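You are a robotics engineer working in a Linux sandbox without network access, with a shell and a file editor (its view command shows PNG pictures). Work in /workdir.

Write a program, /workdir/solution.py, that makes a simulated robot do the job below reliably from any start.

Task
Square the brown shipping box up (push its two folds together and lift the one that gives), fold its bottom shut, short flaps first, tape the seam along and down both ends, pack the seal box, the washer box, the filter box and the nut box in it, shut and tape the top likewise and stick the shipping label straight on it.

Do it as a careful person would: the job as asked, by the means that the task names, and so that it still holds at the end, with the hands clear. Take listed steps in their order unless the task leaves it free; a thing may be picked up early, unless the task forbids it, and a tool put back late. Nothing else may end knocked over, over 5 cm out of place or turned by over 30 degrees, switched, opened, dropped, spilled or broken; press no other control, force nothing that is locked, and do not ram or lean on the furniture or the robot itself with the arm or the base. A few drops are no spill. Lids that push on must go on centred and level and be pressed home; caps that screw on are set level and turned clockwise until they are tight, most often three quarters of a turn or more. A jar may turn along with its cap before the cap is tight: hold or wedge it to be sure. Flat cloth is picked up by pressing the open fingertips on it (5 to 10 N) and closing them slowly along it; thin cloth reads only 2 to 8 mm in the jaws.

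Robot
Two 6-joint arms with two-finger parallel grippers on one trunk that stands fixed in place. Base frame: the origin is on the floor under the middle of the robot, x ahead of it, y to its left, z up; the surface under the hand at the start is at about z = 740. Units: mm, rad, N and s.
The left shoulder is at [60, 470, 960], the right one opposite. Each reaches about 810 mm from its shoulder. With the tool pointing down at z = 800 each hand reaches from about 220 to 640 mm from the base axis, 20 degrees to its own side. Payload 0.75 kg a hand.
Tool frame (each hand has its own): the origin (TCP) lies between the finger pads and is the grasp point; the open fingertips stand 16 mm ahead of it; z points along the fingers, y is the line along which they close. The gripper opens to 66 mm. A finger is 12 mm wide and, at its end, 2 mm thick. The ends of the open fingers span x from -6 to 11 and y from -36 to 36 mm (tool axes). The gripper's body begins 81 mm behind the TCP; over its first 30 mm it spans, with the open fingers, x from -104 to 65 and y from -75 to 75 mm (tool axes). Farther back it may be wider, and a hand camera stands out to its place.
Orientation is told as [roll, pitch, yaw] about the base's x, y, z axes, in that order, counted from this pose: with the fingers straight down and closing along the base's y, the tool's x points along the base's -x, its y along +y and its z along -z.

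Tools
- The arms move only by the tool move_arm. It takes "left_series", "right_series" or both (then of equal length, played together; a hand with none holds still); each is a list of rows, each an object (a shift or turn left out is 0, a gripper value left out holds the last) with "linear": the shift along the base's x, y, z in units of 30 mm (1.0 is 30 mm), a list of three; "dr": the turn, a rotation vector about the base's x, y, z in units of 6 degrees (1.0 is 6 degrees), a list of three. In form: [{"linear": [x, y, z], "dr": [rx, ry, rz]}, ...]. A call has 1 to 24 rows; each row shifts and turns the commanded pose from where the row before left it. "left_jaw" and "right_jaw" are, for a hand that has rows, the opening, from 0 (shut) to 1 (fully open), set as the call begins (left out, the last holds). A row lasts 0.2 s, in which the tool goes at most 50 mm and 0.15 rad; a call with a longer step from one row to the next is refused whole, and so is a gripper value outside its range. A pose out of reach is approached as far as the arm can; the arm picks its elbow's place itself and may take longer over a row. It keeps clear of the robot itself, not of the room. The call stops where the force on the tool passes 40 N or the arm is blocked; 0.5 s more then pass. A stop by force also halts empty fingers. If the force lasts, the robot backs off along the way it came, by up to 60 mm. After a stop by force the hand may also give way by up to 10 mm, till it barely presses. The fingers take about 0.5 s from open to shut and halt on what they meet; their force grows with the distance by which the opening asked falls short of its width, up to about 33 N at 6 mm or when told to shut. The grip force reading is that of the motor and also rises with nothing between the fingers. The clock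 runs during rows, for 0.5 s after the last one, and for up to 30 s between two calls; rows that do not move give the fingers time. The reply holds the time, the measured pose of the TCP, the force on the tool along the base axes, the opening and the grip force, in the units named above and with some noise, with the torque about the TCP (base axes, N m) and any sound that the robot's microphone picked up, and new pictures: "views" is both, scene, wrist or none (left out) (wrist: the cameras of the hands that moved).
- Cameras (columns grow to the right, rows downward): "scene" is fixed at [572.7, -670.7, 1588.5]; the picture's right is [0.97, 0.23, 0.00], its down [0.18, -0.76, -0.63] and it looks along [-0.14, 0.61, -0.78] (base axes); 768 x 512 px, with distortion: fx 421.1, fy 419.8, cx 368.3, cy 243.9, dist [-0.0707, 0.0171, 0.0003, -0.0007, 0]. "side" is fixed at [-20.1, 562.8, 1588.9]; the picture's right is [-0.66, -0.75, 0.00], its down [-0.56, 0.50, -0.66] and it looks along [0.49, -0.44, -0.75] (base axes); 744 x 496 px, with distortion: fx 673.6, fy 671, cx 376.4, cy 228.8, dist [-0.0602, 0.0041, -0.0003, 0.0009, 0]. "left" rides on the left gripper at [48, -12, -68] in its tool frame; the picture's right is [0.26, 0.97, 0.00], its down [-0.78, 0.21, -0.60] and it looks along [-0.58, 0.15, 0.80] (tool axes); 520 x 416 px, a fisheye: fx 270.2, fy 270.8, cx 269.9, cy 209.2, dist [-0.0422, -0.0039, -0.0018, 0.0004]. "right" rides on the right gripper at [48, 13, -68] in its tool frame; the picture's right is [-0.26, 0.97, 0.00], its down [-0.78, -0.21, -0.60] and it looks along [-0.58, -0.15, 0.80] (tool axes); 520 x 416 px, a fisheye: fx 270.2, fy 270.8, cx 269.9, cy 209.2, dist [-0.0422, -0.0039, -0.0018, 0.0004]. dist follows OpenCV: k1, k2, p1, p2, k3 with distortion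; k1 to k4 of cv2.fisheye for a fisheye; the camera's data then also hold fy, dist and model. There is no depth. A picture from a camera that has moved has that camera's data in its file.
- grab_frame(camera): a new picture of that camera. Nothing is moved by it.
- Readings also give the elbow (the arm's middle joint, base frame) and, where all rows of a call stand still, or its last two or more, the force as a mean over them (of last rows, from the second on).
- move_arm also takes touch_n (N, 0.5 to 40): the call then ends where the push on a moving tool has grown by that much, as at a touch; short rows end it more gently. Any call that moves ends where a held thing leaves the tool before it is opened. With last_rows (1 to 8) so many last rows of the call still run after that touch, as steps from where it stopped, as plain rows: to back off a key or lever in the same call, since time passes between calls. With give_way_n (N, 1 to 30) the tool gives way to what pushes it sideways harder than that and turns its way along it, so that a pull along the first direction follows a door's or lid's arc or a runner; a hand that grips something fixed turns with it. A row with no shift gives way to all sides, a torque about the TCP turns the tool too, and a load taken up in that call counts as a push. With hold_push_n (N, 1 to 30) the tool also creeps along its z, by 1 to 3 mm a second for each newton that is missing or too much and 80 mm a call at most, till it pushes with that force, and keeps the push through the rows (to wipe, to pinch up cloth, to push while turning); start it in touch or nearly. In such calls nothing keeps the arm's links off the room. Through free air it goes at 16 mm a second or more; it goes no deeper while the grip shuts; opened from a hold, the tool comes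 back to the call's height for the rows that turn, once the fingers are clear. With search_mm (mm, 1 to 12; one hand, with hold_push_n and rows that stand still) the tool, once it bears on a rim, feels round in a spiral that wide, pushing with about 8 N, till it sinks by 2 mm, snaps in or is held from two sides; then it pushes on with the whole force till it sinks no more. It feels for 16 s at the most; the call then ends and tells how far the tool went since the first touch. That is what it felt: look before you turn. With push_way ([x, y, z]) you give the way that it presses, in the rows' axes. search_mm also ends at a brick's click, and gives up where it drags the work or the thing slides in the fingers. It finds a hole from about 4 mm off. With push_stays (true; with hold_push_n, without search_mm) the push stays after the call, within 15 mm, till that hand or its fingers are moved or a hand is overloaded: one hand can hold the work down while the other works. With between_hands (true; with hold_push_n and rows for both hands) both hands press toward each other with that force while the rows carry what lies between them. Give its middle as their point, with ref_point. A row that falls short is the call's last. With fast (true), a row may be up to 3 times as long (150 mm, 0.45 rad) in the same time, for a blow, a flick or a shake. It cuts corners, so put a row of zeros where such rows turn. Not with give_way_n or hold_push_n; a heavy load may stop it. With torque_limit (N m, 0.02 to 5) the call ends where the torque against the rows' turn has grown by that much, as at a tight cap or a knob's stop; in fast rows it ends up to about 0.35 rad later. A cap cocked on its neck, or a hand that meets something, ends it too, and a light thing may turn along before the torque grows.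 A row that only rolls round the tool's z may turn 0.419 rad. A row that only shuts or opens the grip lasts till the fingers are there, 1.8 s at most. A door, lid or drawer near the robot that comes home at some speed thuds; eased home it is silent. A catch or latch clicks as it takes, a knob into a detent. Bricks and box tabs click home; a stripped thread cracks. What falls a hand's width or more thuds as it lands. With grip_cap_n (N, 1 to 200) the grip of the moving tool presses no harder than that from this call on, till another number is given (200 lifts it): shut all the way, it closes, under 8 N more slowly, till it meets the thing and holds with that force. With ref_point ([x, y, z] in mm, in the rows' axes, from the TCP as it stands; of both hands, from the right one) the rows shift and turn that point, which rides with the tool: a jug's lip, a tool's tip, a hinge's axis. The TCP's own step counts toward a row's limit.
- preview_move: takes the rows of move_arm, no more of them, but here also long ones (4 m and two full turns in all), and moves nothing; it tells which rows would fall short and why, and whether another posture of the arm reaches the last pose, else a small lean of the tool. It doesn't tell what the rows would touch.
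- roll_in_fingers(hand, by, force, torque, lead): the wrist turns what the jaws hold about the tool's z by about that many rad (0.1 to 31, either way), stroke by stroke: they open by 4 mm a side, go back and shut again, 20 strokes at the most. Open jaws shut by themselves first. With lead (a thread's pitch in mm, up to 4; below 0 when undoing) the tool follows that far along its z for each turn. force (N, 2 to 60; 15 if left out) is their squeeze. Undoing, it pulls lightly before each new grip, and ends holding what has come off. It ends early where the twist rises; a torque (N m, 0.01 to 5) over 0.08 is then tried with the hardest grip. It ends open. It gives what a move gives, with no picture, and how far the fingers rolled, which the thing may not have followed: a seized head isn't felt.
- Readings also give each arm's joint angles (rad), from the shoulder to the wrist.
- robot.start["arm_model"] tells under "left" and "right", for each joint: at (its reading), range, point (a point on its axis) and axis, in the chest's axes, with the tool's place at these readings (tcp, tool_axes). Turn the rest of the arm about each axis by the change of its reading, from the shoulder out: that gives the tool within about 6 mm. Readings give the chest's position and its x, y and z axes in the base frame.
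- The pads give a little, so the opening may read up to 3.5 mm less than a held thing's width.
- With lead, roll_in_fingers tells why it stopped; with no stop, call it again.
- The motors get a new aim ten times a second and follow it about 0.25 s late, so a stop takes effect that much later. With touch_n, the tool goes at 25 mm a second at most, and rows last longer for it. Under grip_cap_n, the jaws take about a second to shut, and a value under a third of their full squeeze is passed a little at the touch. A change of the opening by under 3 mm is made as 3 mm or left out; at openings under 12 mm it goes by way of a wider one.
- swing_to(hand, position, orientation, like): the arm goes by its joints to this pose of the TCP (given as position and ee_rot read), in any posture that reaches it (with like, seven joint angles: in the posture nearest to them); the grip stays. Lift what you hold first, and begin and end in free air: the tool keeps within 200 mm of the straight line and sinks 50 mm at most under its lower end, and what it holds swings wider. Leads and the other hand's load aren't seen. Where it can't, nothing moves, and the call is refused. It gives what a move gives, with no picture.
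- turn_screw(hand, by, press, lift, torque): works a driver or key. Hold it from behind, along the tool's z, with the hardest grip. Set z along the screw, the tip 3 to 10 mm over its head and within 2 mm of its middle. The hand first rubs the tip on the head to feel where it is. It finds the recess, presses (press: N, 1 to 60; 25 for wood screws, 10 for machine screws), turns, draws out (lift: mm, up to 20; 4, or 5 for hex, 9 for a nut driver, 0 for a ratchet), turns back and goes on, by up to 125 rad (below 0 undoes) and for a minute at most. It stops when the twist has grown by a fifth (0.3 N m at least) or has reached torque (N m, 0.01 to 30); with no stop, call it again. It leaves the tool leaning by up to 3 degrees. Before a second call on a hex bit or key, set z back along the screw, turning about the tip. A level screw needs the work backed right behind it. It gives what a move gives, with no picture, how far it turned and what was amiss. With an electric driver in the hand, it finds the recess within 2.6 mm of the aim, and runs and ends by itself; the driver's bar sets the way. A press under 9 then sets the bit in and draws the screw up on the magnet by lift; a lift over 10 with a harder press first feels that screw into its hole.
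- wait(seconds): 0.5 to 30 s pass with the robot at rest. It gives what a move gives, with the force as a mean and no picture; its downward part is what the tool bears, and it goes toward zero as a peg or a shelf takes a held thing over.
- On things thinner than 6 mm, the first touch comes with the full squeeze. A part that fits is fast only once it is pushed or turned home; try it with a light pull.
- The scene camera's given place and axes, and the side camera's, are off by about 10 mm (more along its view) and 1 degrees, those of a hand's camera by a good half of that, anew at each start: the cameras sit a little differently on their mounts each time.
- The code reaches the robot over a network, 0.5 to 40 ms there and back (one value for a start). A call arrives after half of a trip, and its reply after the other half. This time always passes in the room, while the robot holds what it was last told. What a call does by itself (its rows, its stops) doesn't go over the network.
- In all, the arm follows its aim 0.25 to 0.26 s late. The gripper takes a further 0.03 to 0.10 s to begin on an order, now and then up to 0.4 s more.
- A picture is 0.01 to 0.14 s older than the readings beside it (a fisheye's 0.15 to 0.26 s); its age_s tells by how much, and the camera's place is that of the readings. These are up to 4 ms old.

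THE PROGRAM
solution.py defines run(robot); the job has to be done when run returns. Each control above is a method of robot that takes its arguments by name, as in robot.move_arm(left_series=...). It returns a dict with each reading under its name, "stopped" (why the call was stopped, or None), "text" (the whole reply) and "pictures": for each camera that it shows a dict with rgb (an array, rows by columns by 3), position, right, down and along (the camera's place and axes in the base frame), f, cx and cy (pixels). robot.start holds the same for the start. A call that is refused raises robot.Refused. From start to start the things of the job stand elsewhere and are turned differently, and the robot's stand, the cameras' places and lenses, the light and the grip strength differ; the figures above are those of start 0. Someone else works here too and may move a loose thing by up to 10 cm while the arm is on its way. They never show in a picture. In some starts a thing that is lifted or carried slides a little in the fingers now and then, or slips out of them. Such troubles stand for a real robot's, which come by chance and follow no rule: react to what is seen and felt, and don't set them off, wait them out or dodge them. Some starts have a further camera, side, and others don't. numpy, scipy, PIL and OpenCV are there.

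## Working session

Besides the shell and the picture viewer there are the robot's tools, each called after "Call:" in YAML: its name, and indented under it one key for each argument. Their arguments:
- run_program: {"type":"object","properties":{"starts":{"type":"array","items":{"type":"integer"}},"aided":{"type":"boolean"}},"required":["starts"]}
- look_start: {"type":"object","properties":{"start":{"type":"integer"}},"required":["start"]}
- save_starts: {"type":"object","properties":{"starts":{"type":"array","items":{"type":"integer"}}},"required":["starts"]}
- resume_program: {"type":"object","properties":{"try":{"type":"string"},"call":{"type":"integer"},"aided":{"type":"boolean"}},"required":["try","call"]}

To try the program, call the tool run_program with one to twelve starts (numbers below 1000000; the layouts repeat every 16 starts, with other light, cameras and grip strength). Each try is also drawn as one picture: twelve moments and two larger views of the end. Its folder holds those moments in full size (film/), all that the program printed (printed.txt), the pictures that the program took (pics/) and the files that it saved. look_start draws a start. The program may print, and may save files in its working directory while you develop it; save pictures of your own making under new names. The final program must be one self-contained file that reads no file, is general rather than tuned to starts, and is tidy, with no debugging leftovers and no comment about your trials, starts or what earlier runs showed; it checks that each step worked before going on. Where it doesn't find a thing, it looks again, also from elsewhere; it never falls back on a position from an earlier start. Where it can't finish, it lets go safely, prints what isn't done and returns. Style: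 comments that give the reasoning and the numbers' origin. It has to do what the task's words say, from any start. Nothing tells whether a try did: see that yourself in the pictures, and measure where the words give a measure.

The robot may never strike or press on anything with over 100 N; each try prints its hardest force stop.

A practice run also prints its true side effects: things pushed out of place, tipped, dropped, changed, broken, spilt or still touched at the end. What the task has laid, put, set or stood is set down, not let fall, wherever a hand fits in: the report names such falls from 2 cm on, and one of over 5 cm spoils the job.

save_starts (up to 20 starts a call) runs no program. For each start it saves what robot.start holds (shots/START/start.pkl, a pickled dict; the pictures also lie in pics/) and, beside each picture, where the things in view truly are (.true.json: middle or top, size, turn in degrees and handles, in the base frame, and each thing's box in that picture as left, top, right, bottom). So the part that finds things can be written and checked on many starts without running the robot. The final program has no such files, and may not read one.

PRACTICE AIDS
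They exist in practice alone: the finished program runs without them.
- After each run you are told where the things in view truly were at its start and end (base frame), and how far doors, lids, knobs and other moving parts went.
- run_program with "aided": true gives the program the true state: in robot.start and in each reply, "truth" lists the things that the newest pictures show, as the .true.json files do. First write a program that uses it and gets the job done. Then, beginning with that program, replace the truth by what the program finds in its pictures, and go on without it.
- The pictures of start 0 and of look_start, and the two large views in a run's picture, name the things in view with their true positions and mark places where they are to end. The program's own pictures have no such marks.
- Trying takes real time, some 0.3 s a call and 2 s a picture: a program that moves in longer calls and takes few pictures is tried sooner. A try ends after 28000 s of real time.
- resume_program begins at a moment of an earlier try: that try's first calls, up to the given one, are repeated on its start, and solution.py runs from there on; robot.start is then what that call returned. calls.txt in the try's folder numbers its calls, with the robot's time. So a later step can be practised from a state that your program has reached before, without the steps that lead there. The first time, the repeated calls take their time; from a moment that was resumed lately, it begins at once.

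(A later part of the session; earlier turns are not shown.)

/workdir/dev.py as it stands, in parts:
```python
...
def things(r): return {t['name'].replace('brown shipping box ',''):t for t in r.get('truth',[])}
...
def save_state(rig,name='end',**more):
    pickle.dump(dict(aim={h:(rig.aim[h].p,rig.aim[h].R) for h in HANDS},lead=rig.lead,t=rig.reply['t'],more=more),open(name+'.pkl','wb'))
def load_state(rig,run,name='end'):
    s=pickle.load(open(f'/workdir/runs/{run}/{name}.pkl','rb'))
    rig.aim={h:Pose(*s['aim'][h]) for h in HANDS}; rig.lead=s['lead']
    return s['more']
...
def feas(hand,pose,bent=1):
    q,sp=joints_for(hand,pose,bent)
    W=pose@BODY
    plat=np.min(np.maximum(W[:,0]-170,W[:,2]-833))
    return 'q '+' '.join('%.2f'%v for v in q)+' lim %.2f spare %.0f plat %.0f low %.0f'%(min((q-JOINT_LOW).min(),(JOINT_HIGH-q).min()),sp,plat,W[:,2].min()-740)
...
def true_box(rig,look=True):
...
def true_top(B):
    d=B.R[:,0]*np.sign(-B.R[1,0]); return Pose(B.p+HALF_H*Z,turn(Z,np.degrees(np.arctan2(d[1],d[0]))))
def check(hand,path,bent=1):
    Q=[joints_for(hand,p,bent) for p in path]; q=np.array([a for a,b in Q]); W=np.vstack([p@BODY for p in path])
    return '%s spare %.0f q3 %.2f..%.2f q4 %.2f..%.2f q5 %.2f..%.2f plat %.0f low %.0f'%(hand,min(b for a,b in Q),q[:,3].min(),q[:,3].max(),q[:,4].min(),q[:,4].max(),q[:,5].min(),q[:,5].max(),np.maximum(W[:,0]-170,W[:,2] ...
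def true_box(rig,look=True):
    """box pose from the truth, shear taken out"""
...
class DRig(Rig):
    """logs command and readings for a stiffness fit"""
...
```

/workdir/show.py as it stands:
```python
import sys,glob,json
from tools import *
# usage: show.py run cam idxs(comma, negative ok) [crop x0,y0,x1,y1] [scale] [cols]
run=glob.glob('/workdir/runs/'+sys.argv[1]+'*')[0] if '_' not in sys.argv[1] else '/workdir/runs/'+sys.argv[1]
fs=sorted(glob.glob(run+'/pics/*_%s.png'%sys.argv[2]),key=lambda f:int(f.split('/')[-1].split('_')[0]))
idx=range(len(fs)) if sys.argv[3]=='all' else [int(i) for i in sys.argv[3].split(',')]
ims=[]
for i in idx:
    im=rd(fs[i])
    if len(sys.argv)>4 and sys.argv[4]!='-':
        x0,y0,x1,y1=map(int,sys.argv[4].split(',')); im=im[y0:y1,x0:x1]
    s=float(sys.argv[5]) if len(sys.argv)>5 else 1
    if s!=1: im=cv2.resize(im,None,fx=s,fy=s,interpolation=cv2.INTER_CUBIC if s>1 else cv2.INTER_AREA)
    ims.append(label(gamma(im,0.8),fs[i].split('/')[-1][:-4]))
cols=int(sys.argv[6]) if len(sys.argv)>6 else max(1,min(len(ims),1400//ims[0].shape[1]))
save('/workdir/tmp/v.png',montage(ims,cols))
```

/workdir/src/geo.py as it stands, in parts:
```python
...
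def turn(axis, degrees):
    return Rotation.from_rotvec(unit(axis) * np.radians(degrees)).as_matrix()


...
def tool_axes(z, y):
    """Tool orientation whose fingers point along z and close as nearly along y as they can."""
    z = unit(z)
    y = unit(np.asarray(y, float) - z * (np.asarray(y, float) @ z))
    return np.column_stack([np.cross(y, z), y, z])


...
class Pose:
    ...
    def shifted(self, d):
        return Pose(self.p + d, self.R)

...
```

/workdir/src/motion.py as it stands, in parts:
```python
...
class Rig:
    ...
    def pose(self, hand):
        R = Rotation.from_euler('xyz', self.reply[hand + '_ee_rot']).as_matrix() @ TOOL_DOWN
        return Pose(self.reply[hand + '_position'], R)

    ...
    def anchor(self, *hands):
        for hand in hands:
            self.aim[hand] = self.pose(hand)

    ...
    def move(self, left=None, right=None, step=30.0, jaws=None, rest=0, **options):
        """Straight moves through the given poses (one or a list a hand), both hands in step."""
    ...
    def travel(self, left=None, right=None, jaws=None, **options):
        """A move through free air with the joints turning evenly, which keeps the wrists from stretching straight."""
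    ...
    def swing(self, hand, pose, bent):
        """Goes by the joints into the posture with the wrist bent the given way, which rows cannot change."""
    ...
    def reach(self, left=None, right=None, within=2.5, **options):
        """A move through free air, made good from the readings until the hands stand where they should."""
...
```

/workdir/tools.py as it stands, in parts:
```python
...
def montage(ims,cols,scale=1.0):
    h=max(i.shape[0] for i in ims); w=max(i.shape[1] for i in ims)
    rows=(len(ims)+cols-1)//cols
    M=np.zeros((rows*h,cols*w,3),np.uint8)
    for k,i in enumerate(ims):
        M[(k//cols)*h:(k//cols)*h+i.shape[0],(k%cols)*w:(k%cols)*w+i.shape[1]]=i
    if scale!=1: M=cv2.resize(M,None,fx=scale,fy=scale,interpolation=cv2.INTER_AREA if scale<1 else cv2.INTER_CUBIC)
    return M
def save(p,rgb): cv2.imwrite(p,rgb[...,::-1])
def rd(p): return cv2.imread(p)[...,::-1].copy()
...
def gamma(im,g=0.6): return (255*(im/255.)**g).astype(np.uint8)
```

Call:
resume_program:
  try: "033_start4"
  call: 151
  aided: true

```text
start 4: the program ran to its end; ended at 345 s after 10 calls; force stops 0; side effects: ct carton back bottom is still touched; ct carton front bottom is still touched; picture: runs/034_start4/film.png
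truly, at the start (base frame, mm): brown shipping box middle [410.0, 50.0, 742.0], turned -90.0 degrees; seal box middle [631.0, 421.0, 764.0], turned 150.0 degrees; brown shipping box inside top [365.0, 50.0, 818.0], turned -90.0 degrees; washer box middle [579.0, 336.0, 766.0], turned 145.0 degrees; filter box middle [521.0, 489.0, 763.0], turned 147.0 degrees; nut box middle [468.0, 405.0, 765.0], turned 151.0 degrees; shipping label middle [450.0, -450.0, 821.0], turned -90.0 degrees; brown shipping box back bottom flap middle [321.0, -100.0, 751.0], turned to 0.0 degrees (shut 90.0, open 0.0); brown shipping box back wall middle [410.0, -100.0, 751.0], turned to 178.0 degrees (shut 90.0, open 0.0); brown shipping box front bottom flap middle [321.0, 50.0, 742.0], turned to 0.0 degrees (shut 90.0, open 0.0); brown shipping box left bottom flap middle [325.0, 85.0, 748.0], turned to 0.0 degrees (shut 90.0, open 0.0); brown shipping box back top flap middle [499.0, -100.0, 751.0], turned to 0.0 degrees (shut 90.0, open 0.0); brown shipping box left wall middle [410.0, 85.0, 748.0], turned to 2.0 degrees (shut 90.0, open 0.0); brown shipping box front top flap middle [499.0, 50.0, 742.0], turned to 0.0 degrees (shut 90.0, open 0.0); brown shipping box left top flap middle [495.0, 85.0, 748.0], turned to 0.0 degrees (shut 90.0, open 0.0); red tape gun middle [410.0, -315.0, 775.0], turned 0.0 degrees
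truly, at the end (base frame, mm): brown shipping box middle [367.0, -63.0, 866.0], turned -56.0 degrees; seal box middle [631.0, 421.0, 764.0], turned 150.0 degrees; brown shipping box inside top [430.0, -20.0, 911.0], turned -56.0 degrees; washer box middle [579.0, 336.0, 766.0], turned 145.0 degrees; filter box middle [521.0, 489.0, 763.0], turned 147.0 degrees; nut box middle [468.0, 405.0, 765.0], turned 151.0 degrees; shipping label middle [450.0, -450.0, 821.0], turned -90.0 degrees; brown shipping box left bottom flap middle [389.0, 41.0, 913.0], turned to 90.0 degrees (shut 90.0, open 0.0); brown shipping box left wall middle [368.0, 72.0, 866.0], turned to 89.6 degrees (shut 90.0, open 0.0); brown shipping box back bottom flap middle [463.0, 1.0, 917.0], turned to 90.3 degrees (shut 90.0, open 0.0); brown shipping box front bottom flap middle [398.0, -42.0, 918.0], turned to 89.3 degrees (shut 90.0, open 0.0); red tape gun middle [410.0, -315.0, 775.0], turned 0.0 degrees; brown shipping box back wall middle [494.0, 22.0, 866.0], turned to 90.3 degrees (shut 90.0, open 0.0); brown shipping box left top flap middle [368.0, 72.0, 781.0], turned to -0.0 degrees (shut 90.0, open 0.0); tape gun board middle [415.0, -385.0, 743.0], turned -90.0 degrees; brown shipping box right bottom flap middle [472.0, -81.0, 913.0], turned to 90.0 degrees (shut 90.0, open 0.0)
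truly, parts that move: brown shipping box back bottom flap turns from 90 (shut) to 0 (open) degrees: 0 at the start, -1.3 to 90.3 on the way, 90.3 at the end; brown shipping box back wall turns from 90 (shut) to 0 (open) degrees: 178 at the start, 88.9 to 178 on the way, 90.3 at the end; brown shipping box front bottom flap turns from 90 (shut) to 0 (open) degrees: 0 at the start, -1.4 to 90.3 on the way, 89.3 at the end; brown shipping box left bottom flap turns from 90 (shut) to 0 (open) degrees: 0 at the start, 0 to 90 on the way, 90 at the end; brown shipping box back top flap turns from 90 (shut) to 0 (open) degrees: 0 at the start, -0.2 to 1.4 on the way, 1.4 at the end; brown shipping box left wall turns from 90 (shut) to 0 (open) degrees: 2 at the start, 2 to 91.1 on the way, 89.6 at the end; brown shipping box front top flap turns from 90 (shut) to 0 (open) degrees: 0 at the start, -0.3 to 3.1 on the way, 0.7 at the end; brown shipping box left top flap turns from 90 (shut) to 0 (open) degrees: 0 at the start, 0 to 0 on the way, -0 at the end
```

```bash
cd /workdir && W=400 ./last | tail -4; ./py show.py 034 right -4,-3,-2,-1 - 1.35 2
```

```text
{'name': 'nut box', 'centre': [468.0, 405.0, 765.0], 'size': [80, 52.0, 38.0], 'yaw': 151.0, 'tilt': 0, 'foot_top_z': [746.0, 784.0]}
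{'name': 'shipping label', 'centre': [450, -450, 821.0], 'size': [76.0, 114.0, 0.0], 'yaw': -90, 'tilt': 0, 'foot_top_z': [820, 822.0]}
{'name': 'red tape gun', 'centre': [410, -315.0, 775.0], 'size': [307.0, 125.0, 58.0], 'yaw': 0, 'tilt': 0, 'foot_top_z': [746.0, 804.0], 'handles': [[317.0, -332.0, 775.0]]}
{'name': 'tape gun board', 'centre': [415.0, -385.0, 743.0], 'size': [260, 330, 6.0], 'yaw': -90, 'tilt': 0, 'foot_top_z': [740, 746.0]}
```

View /workdir/tmp/v.png

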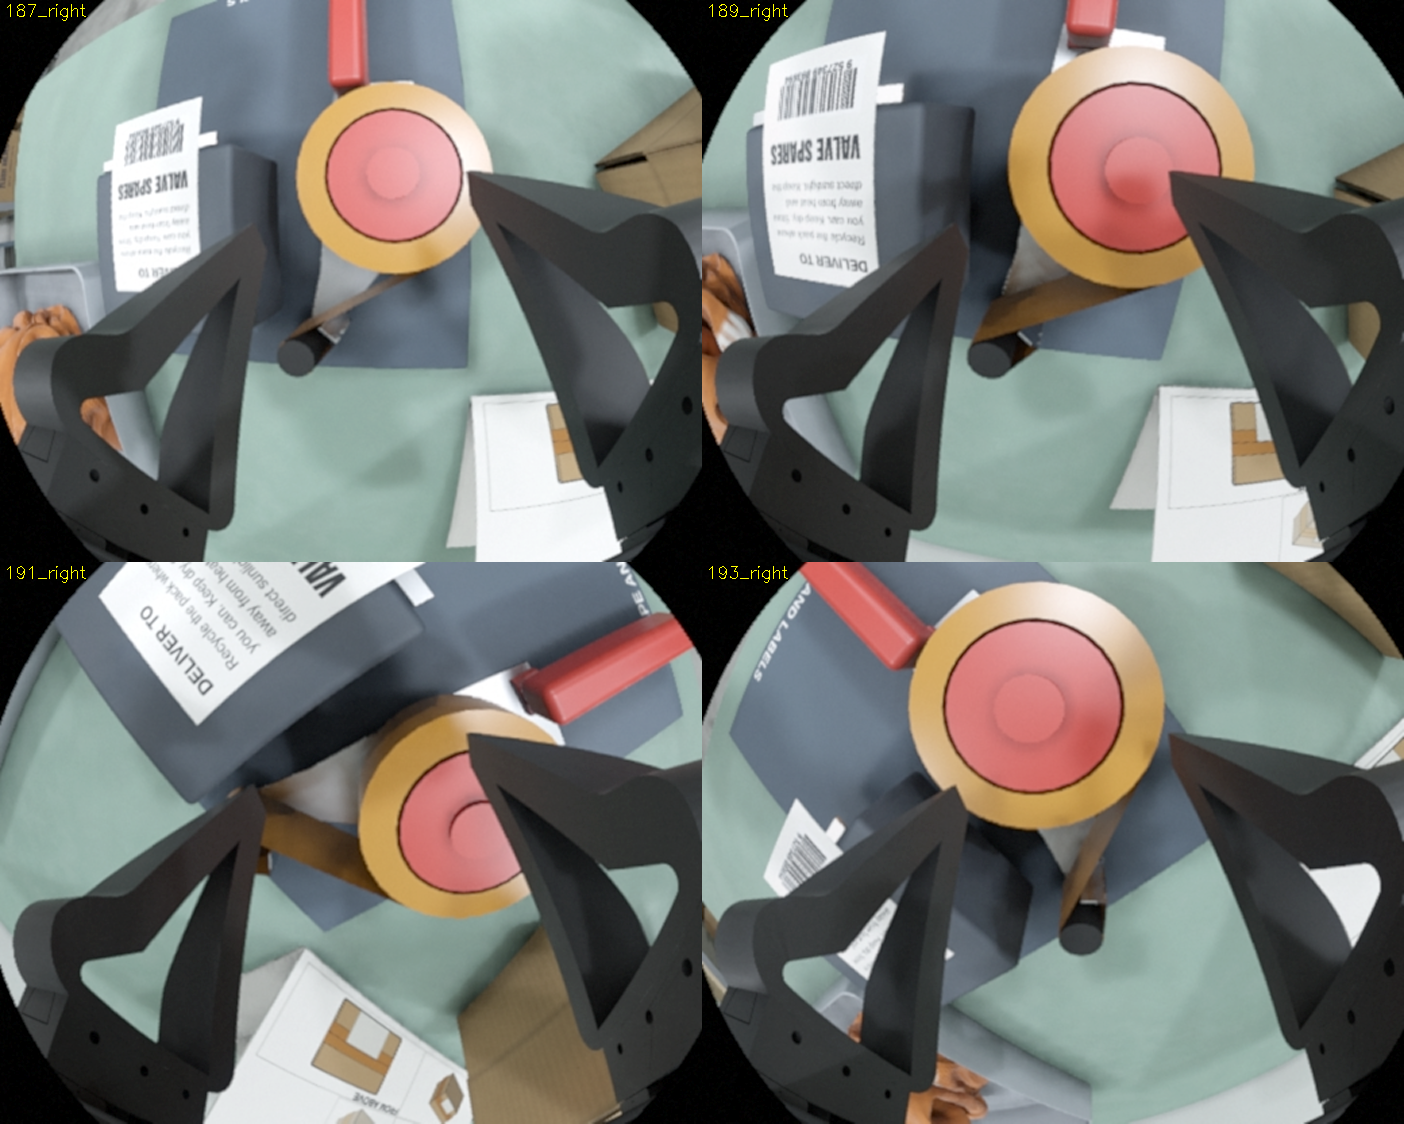

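```bash
cd /workdir && ./py show.py 033 left -2,-1 - 1.3 2
cat > exp3.py <<'E'
from exp2 import *
# gun frame: origin at the roller's centre, x=u (away from the handle), y=v, z=w
def grip_local(delta=90,flip=1,back=197,deep=-10):
    d=np.radians(delta); z=vec(np.cos(d),0,-np.sin(d))
    return Pose([-back,33,deep],tool_axes(z,-flip*Y))
def gun_at(T,x,z,tau,y=0):
    t=np.radians(tau); u=vec(np.sin(t),0,-np.cos(t)); w=-Y
    return T@Pose([x,y,z],np.column_stack([u,np.cross(w,u),w]))
def stroke(T,tend=55):
    return [gun_at(T,*p) for p in [(150,-55,0),(125,-55,0),(125,0,0),(113,12,0),(50,12,0),(0,12,0),(-50,12,10),(-113,12,tend-10),(-125,0,tend),(-125,-40,tend),(-125,-75,tend),(-125,-75,30)]]
if __name__=='__main__':
  for flip in (1,-1):
    for delta in (80,90,100,110):
      G=grip_local(delta,flip); print('flip',flip,'delta',delta,f1(G.R[:,0]))
      print('  pick',check('right',[Pose([x+141,y-50,775],turn(Z,a))@G for x in (399,503) for y in (-233,-425) for a in (-5,5)]))
      for bent in (-1,1):
        print('  ',bent,check('right',[g@G for z in (919.75,845.5) for g in stroke(Pose([*SPOT,z],turn(Z,SPOT_YAW)))],bent))
E
./py exp3.py
```

```text
flip 1 delta 80 [1.0 0.0 0.2]
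  pick right spare 176 q3 -0.27..0.04 q4 0.23..0.65 q5 -2.85..3.05 plat 44 low 837
   -1 right spare 2 q3 -0.09..1.75 q4 -1.07..-0.15 q5 -2.73..0.08 plat 15 low 846
   1 right spare 2 q3 -3.07..3.09 q4 0.15..1.07 q5 -3.10..3.09 plat 15 low 846
flip 1 delta 90 [1.0 0.0 0.0]
  pick right spare 149 q3 -0.00..0.00 q4 0.48..0.86 q5 -2.94..3.09 plat 59 low 831
   -1 right spare 29 q3 -0.05..1.46 q4 -0.96..-0.43 q5 -2.35..0.04 plat 5 low 838
   1 right spare 29 q3 -3.09..3.10 q4 0.43..0.96 q5 -3.12..3.11 plat 5 low 838
flip 1 delta 100 [1.0 0.0 -0.2]
  pick right spare 121 q3 -0.01..0.15 q4 0.71..1.07 q5 -2.98..3.11 plat 78 low 819
   -1 right spare 52 q3 -0.04..1.13 q4 -1.13..-0.71 q5 -2.03..0.03 plat 6 low 827
   1 right spare 52 q3 -3.10..3.11 q4 0.71..1.13 q5 -3.12..3.12 plat 6 low 827
flip 1 delta 110 [0.9 0.0 -0.3]
  pick right spare 92 q3 -0.02..0.25 q4 0.93..1.30 q5 -3.01..3.11 plat 99 low 804
   -1 right spare 64 q3 -0.03..0.77 q4 -1.37..-0.76 q5 -1.71..0.02 plat -8 low 817
   1 right spare 64 q3 -3.11..3.11 q4 0.76..1.37 q5 -3.13..3.12 plat -8 low 817
flip -1 delta 80 [-1.0 0.0 -0.2]
  pick right spare 176 q3 -0.27..0.04 q4 0.23..0.65 q5 -0.10..1.08 plat 88 low 819
   -1 right spare 2 q3 -0.09..1.75 q4 -1.07..-0.15 q5 -3.10..3.09 plat 9 low 838
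   1 right spare 2 q3 -3.07..3.09 q4 0.15..1.07 q5 -2.73..0.08 plat 9 low 838
flip -1 delta 90 [-1.0 0.0 -0.0]
  pick right spare 149 q3 -0.00..0.00 q4 0.48..0.86 q5 -0.06..0.78 plat 103 low 831
   -1 right spare 29 q3 -0.05..1.46 q4 -0.96..-0.43 q5 -3.12..3.11 plat 5 low 827
   1 right spare 29 q3 -3.09..3.10 q4 0.43..0.96 q5 -2.35..0.04 plat 5 low 827
flip -1 delta 100 [-1.0 0.0 0.2]
  pick right spare 121 q3 -0.01..0.15 q4 0.71..1.07 q5 -0.05..0.61 plat 115 low 837
   -1 right spare 52 q3 -0.04..1.13 q4 -1.13..-0.71 q5 -3.12..3.12 plat 6 low 813
   1 right spare 52 q3 -3.10..3.11 q4 0.71..1.13 q5 -2.03..0.03 plat 6 low 813
flip -1 delta 110 [-0.9 0.0 0.3]
  pick right spare 92 q3 -0.02..0.25 q4 0.93..1.30 q5 -0.04..0.51 plat 129 low 819
   -1 right spare 64 q3 -0.03..0.77 q4 -1.37..-0.76 q5 -3.13..3.12 plat -8 low 802
   1 right spare 64 q3 -3.11..3.11 q4 0.76..1.37 q5 -1.71..0.02 plat -8 low 802
```

View /workdir/tmp/v.png

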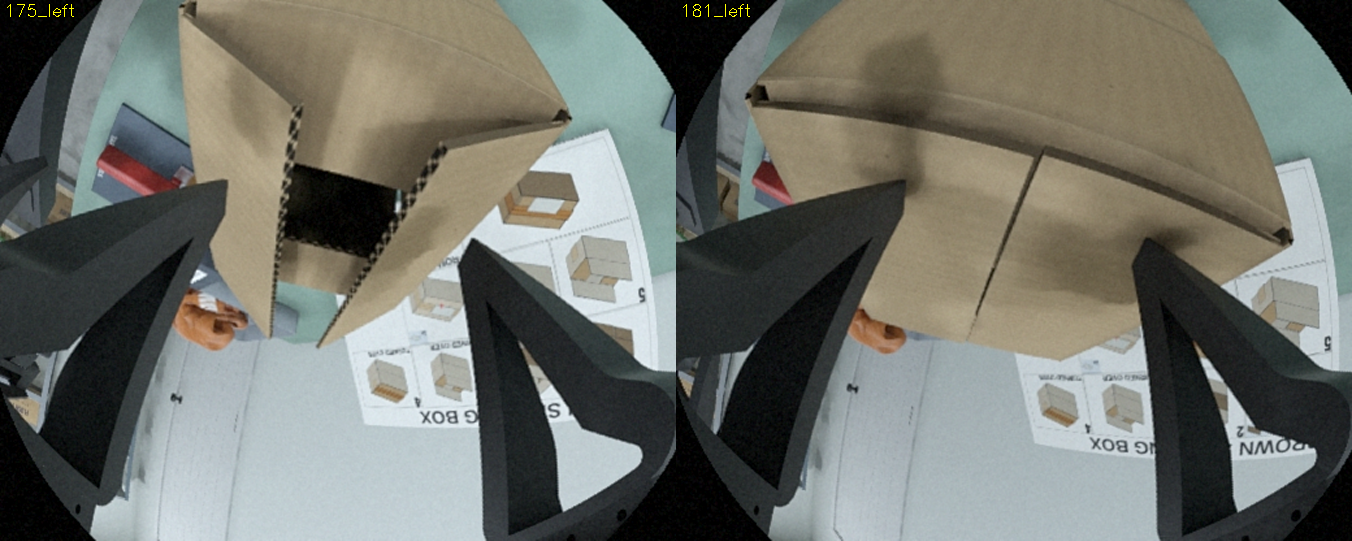

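```bash
cd /workdir && cat >> exp3.py <<'E'
def true_gun(rig):
    g=things(rig.reply)['red tape gun']; return Pose(g['centre'],turn(Z,g['yaw']))@Pose([141.5,-50.5,0])
def gun_err(rig,G):
    g=things(rig.reply).get('red tape gun')
    if not g: return 'gun unseen'
    I=(rig.pose('right')@G.inv()).inv()
    return 'gun ctr off %s handle off %s tilt %s'%(f1(I@g['centre']-vec(-141.5,50.5,0)),f1(I@g['handles'][0]-vec(-234.5,33.5,0)),g['tilt'])
E
cat > solution.py <<'E'
import sys
sys.path.insert(0,'/workdir')
from exp3 import *
def run(robot):
    rig=DRig(robot); load_state(rig,'033_start4','held')
    B=true_box(rig); T=true_top(B); K=true_gun(rig); G=grip_local(97,1,200,-9)
    rig.move(right=rig.aim['right'].shifted(vec(0,-60,40)),jaws={'right':50})
    rig.travel(right=(K@G).shifted(130*Z)); robot.grab_frame(camera='right')
    rig.reach(right=(K@G).shifted(50*Z)); robot.grab_frame(camera='right')
    rig.reach(right=K@G,step=10); st(rig,'down',['right']); robot.grab_frame(camera='right')
    rig.move(jaws={'right':0},rest=4); st(rig,'grip',['right']); robot.grab_frame(camera='scene'); rig.reply=robot.wait(seconds=0.5); P(gun_err(rig,G))
    rig.move(right=rig.aim['right'].shifted(25*Z),step=8); st(rig,'lift',['right']); P(gun_err(rig,G))
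    rig.move(right=rig.aim['right'].shifted(vec(0,0,230)),step=20); st(rig,'high',['right']); P(gun_err(rig,G))
    robot.grab_frame(camera='scene')
    save_state(rig,'high')
    p=gun_at(T,200,20,0)@G; P(feas('right',p,-1))
    P(rig.swing('right',p,-1)); st(rig,'swung',['right']); P(rig.reply['right_joint angles']); P(gun_err(rig,G))
    for c in ('scene','side','left'): robot.grab_frame(camera=c)
    rig.anchor('right'); rig.reach(right=gun_at(T,150,30,0)@G); st(rig,'near',['right']); P(gun_err(rig,G))
    for c in ('scene','side','left'): robot.grab_frame(camera=c)
    save_state(rig,'ready',T=(T.p,T.R),K=(K.p,K.R))
E
```

```text
(no output)
```

Call:
resume_program:
  try: "033_start4"
  call: 151
  aided: true

```text
start 4: the program crashed; ended at 335 s after 3 calls; force stops 0; side effects: ct carton back bottom is still touched; ct carton front bottom is still touched; picture: runs/035_start4/film.png
truly, at the start (base frame, mm): brown shipping box middle [410.0, 50.0, 742.0], turned -90.0 degrees; seal box middle [631.0, 421.0, 764.0], turned 150.0 degrees; brown shipping box inside top [365.0, 50.0, 818.0], turned -90.0 degrees; washer box middle [579.0, 336.0, 766.0], turned 145.0 degrees; filter box middle [521.0, 489.0, 763.0], turned 147.0 degrees; nut box middle [468.0, 405.0, 765.0], turned 151.0 degrees; shipping label middle [450.0, -450.0, 821.0], turned -90.0 degrees; brown shipping box back bottom flap middle [321.0, -100.0, 751.0], turned to 0.0 degrees (shut 90.0, open 0.0); brown shipping box back wall middle [410.0, -100.0, 751.0], turned to 178.0 degrees (shut 90.0, open 0.0); brown shipping box front bottom flap middle [321.0, 50.0, 742.0], turned to 0.0 degrees (shut 90.0, open 0.0); brown shipping box left bottom flap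 middle [325.0, 85.0, 748.0], turned to 0.0 degrees (shut 90.0, open 0.0); brown shipping box back top flap middle [499.0, -100.0, 751.0], turned to 0.0 degrees (shut 90.0, open 0.0); brown shipping box left wall middle [410.0, 85.0, 748.0], turned to 2.0 degrees (shut 90.0, open 0.0); brown shipping box front top flap middle [499.0, 50.0, 742.0], turned to 0.0 degrees (shut 90.0, open 0.0); brown shipping box left top flap middle [495.0, 85.0, 748.0], turned to 0.0 degrees (shut 90.0, open 0.0); red tape gun middle [410.0, -315.0, 775.0], turned 0.0 degrees
truly, at the end (base frame, mm): brown shipping box middle [366.0, -63.0, 866.0], turned -56.0 degrees; seal box middle [631.0, 421.0, 764.0], turned 150.0 degrees; brown shipping box inside top [430.0, -20.0, 911.0], turned -56.0 degrees; washer box middle [579.0, 336.0, 766.0], turned 145.0 degrees; filter box middle [521.0, 489.0, 763.0], turned 147.0 degrees; nut box middle [468.0, 405.0, 765.0], turned 151.0 degrees; shipping label middle [450.0, -450.0, 821.0], turned -90.0 degrees; brown shipping box left bottom flap middle [389.0, 41.0, 913.0], turned to 90.0 degrees (shut 90.0, open 0.0); brown shipping box left wall middle [368.0, 72.0, 866.0], turned to 89.7 degrees (shut 90.0, open 0.0); brown shipping box back bottom flap middle [462.0, 1.0, 917.0], turned to 90.3 degrees (shut 90.0, open 0.0); brown shipping box front bottom flap middle [398.0, -42.0, 918.0], turned to 89.2 degrees (shut 90.0, open 0.0); brown shipping box back wall middle [494.0, 22.0, 866.0], turned to 90.3 degrees (shut 90.0, open 0.0); brown shipping box left top flap middle [368.0, 72.0, 781.0], turned to -0.0 degrees (shut 90.0, open 0.0); brown shipping box right bottom flap middle [472.0, -81.0, 913.0], turned to 90.0 degrees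 (shut 90.0, open 0.0); brown shipping box back top flap middle [493.0, 22.0, 778.0], turned to 1.4 degrees (shut 90.0, open 0.0); brown shipping box front top flap middle [367.0, -63.0, 778.0], turned to 0.8 degrees (shut 90.0, open 0.0)
truly, parts that move: brown shipping box back bottom flap turns from 90 (shut) to 0 (open) degrees: 0 at the start, 0 to 90.3 on the way, 90.3 at the end; brown shipping box back wall turns from 90 (shut) to 0 (open) degrees: 178 at the start, 90.3 to 178 on the way, 90.3 at the end; brown shipping box front bottom flap turns from 90 (shut) to 0 (open) degrees: 0 at the start, 0 to 89.2 on the way, 89.2 at the end; brown shipping box left bottom flap turns from 90 (shut) to 0 (open) degrees: 0 at the start, 0 to 90 on the way, 90 at the end; brown shipping box back top flap turns from 90 (shut) to 0 (open) degrees: 0 at the start, 0 to 1.4 on the way, 1.4 at the end; brown shipping box left wall turns from 90 (shut) to 0 (open) degrees: 2 at the start, 2 to 89.7 on the way, 89.7 at the end; brown shipping box front top flap turns from 90 (shut) to 0 (open) degrees: 0 at the start, 0 to 0.8 on the way, 0.8 at the end; brown shipping box left top flap turns from 90 (shut) to 0 (open) degrees: 0 at the start, 0 to 0 on the way, -0 at the end
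Traceback (most recent call last):
  File "solution.py", line 6, in run
    B=true_box(rig); T=true_top(B); K=true_gun(rig); G=grip_local(97,1,200,-9)
                                      ~~~~~~~~^^^^^
  File "/workdir/exp3.py", line 19, in true_gun
    g=things(rig.reply)['red tape gun']; return Pose(g['centre'],turn(Z,g['yaw']))@Pose([141.5,-50.5,0])
      ~~~~~~~~~~~~~~~~~^^^^^^^^^^^^^^^^
KeyError: 'red tape gun'
```

```bash
cd /workdir && ./last; tail -22 runs/035*/calls.txt | tr '\n' ';'; ./py -c "
from tools import *
import glob
g=lambda c:sorted(glob.glob('runs/035_start4/pics/*_%s.png'%c))
up=lambda im,s:cv2.resize(im,None,fx=s,fy=s,interpolation=cv2.INTER_CUBIC)
save('tmp/v.png',montage([gamma(i,.8) for i in [rd(g('right')[-2]),rd(g('left')[-1]),up(rd(g('scene')[-1])[60:268,200:460],2),rd(g('side')[-1])[:416,100:620]]],2,1.3))"
```

```text
== 035_start4  (154 calls)
   truebox [430.2 -20.4 866.3] az 124.1 H [0, 0, -1.0] sh 90 bb=90 fb=89 lb=90 rb=90 bt=1 ft=1
133 296.1 s move_arm;134 297.0 s move_arm;135 297.7 s move_arm;136 301.2 s wait;137 303.6 s move_arm;138 304.9 s move_arm;139 304.9 s grab_frame;140 305.0 s grab_frame;141 306.0 s wait;142 307.0 s move_arm;143 307.9 s move_arm;144 307.9 s grab_frame;145 309.7 s move_arm;146 311.2 s move_arm;147 312.1 s move_arm;148 313.1 s move_arm;149 313.1 s grab_frame;150 313.1 s grab_frame;151 333.7 s wait;152 333.7 s grab_frame;153 333.7 s grab_frame;154 334.8 s wait;Traceback (most recent call last):
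  File "<string>", line 6, in <module>
    save('tmp/v.png',montage([gamma(i,.8) for i in [rd(g('right')[-2]),rd(g('left')[-1]),up(rd(g('scene')[-1])[60:268,200:460],2),rd(g('side')[-1])[:416,100:620]]],2,1.3))
                                                       ~~~~~~~~~~^^^^
IndexError: list index out of range
```

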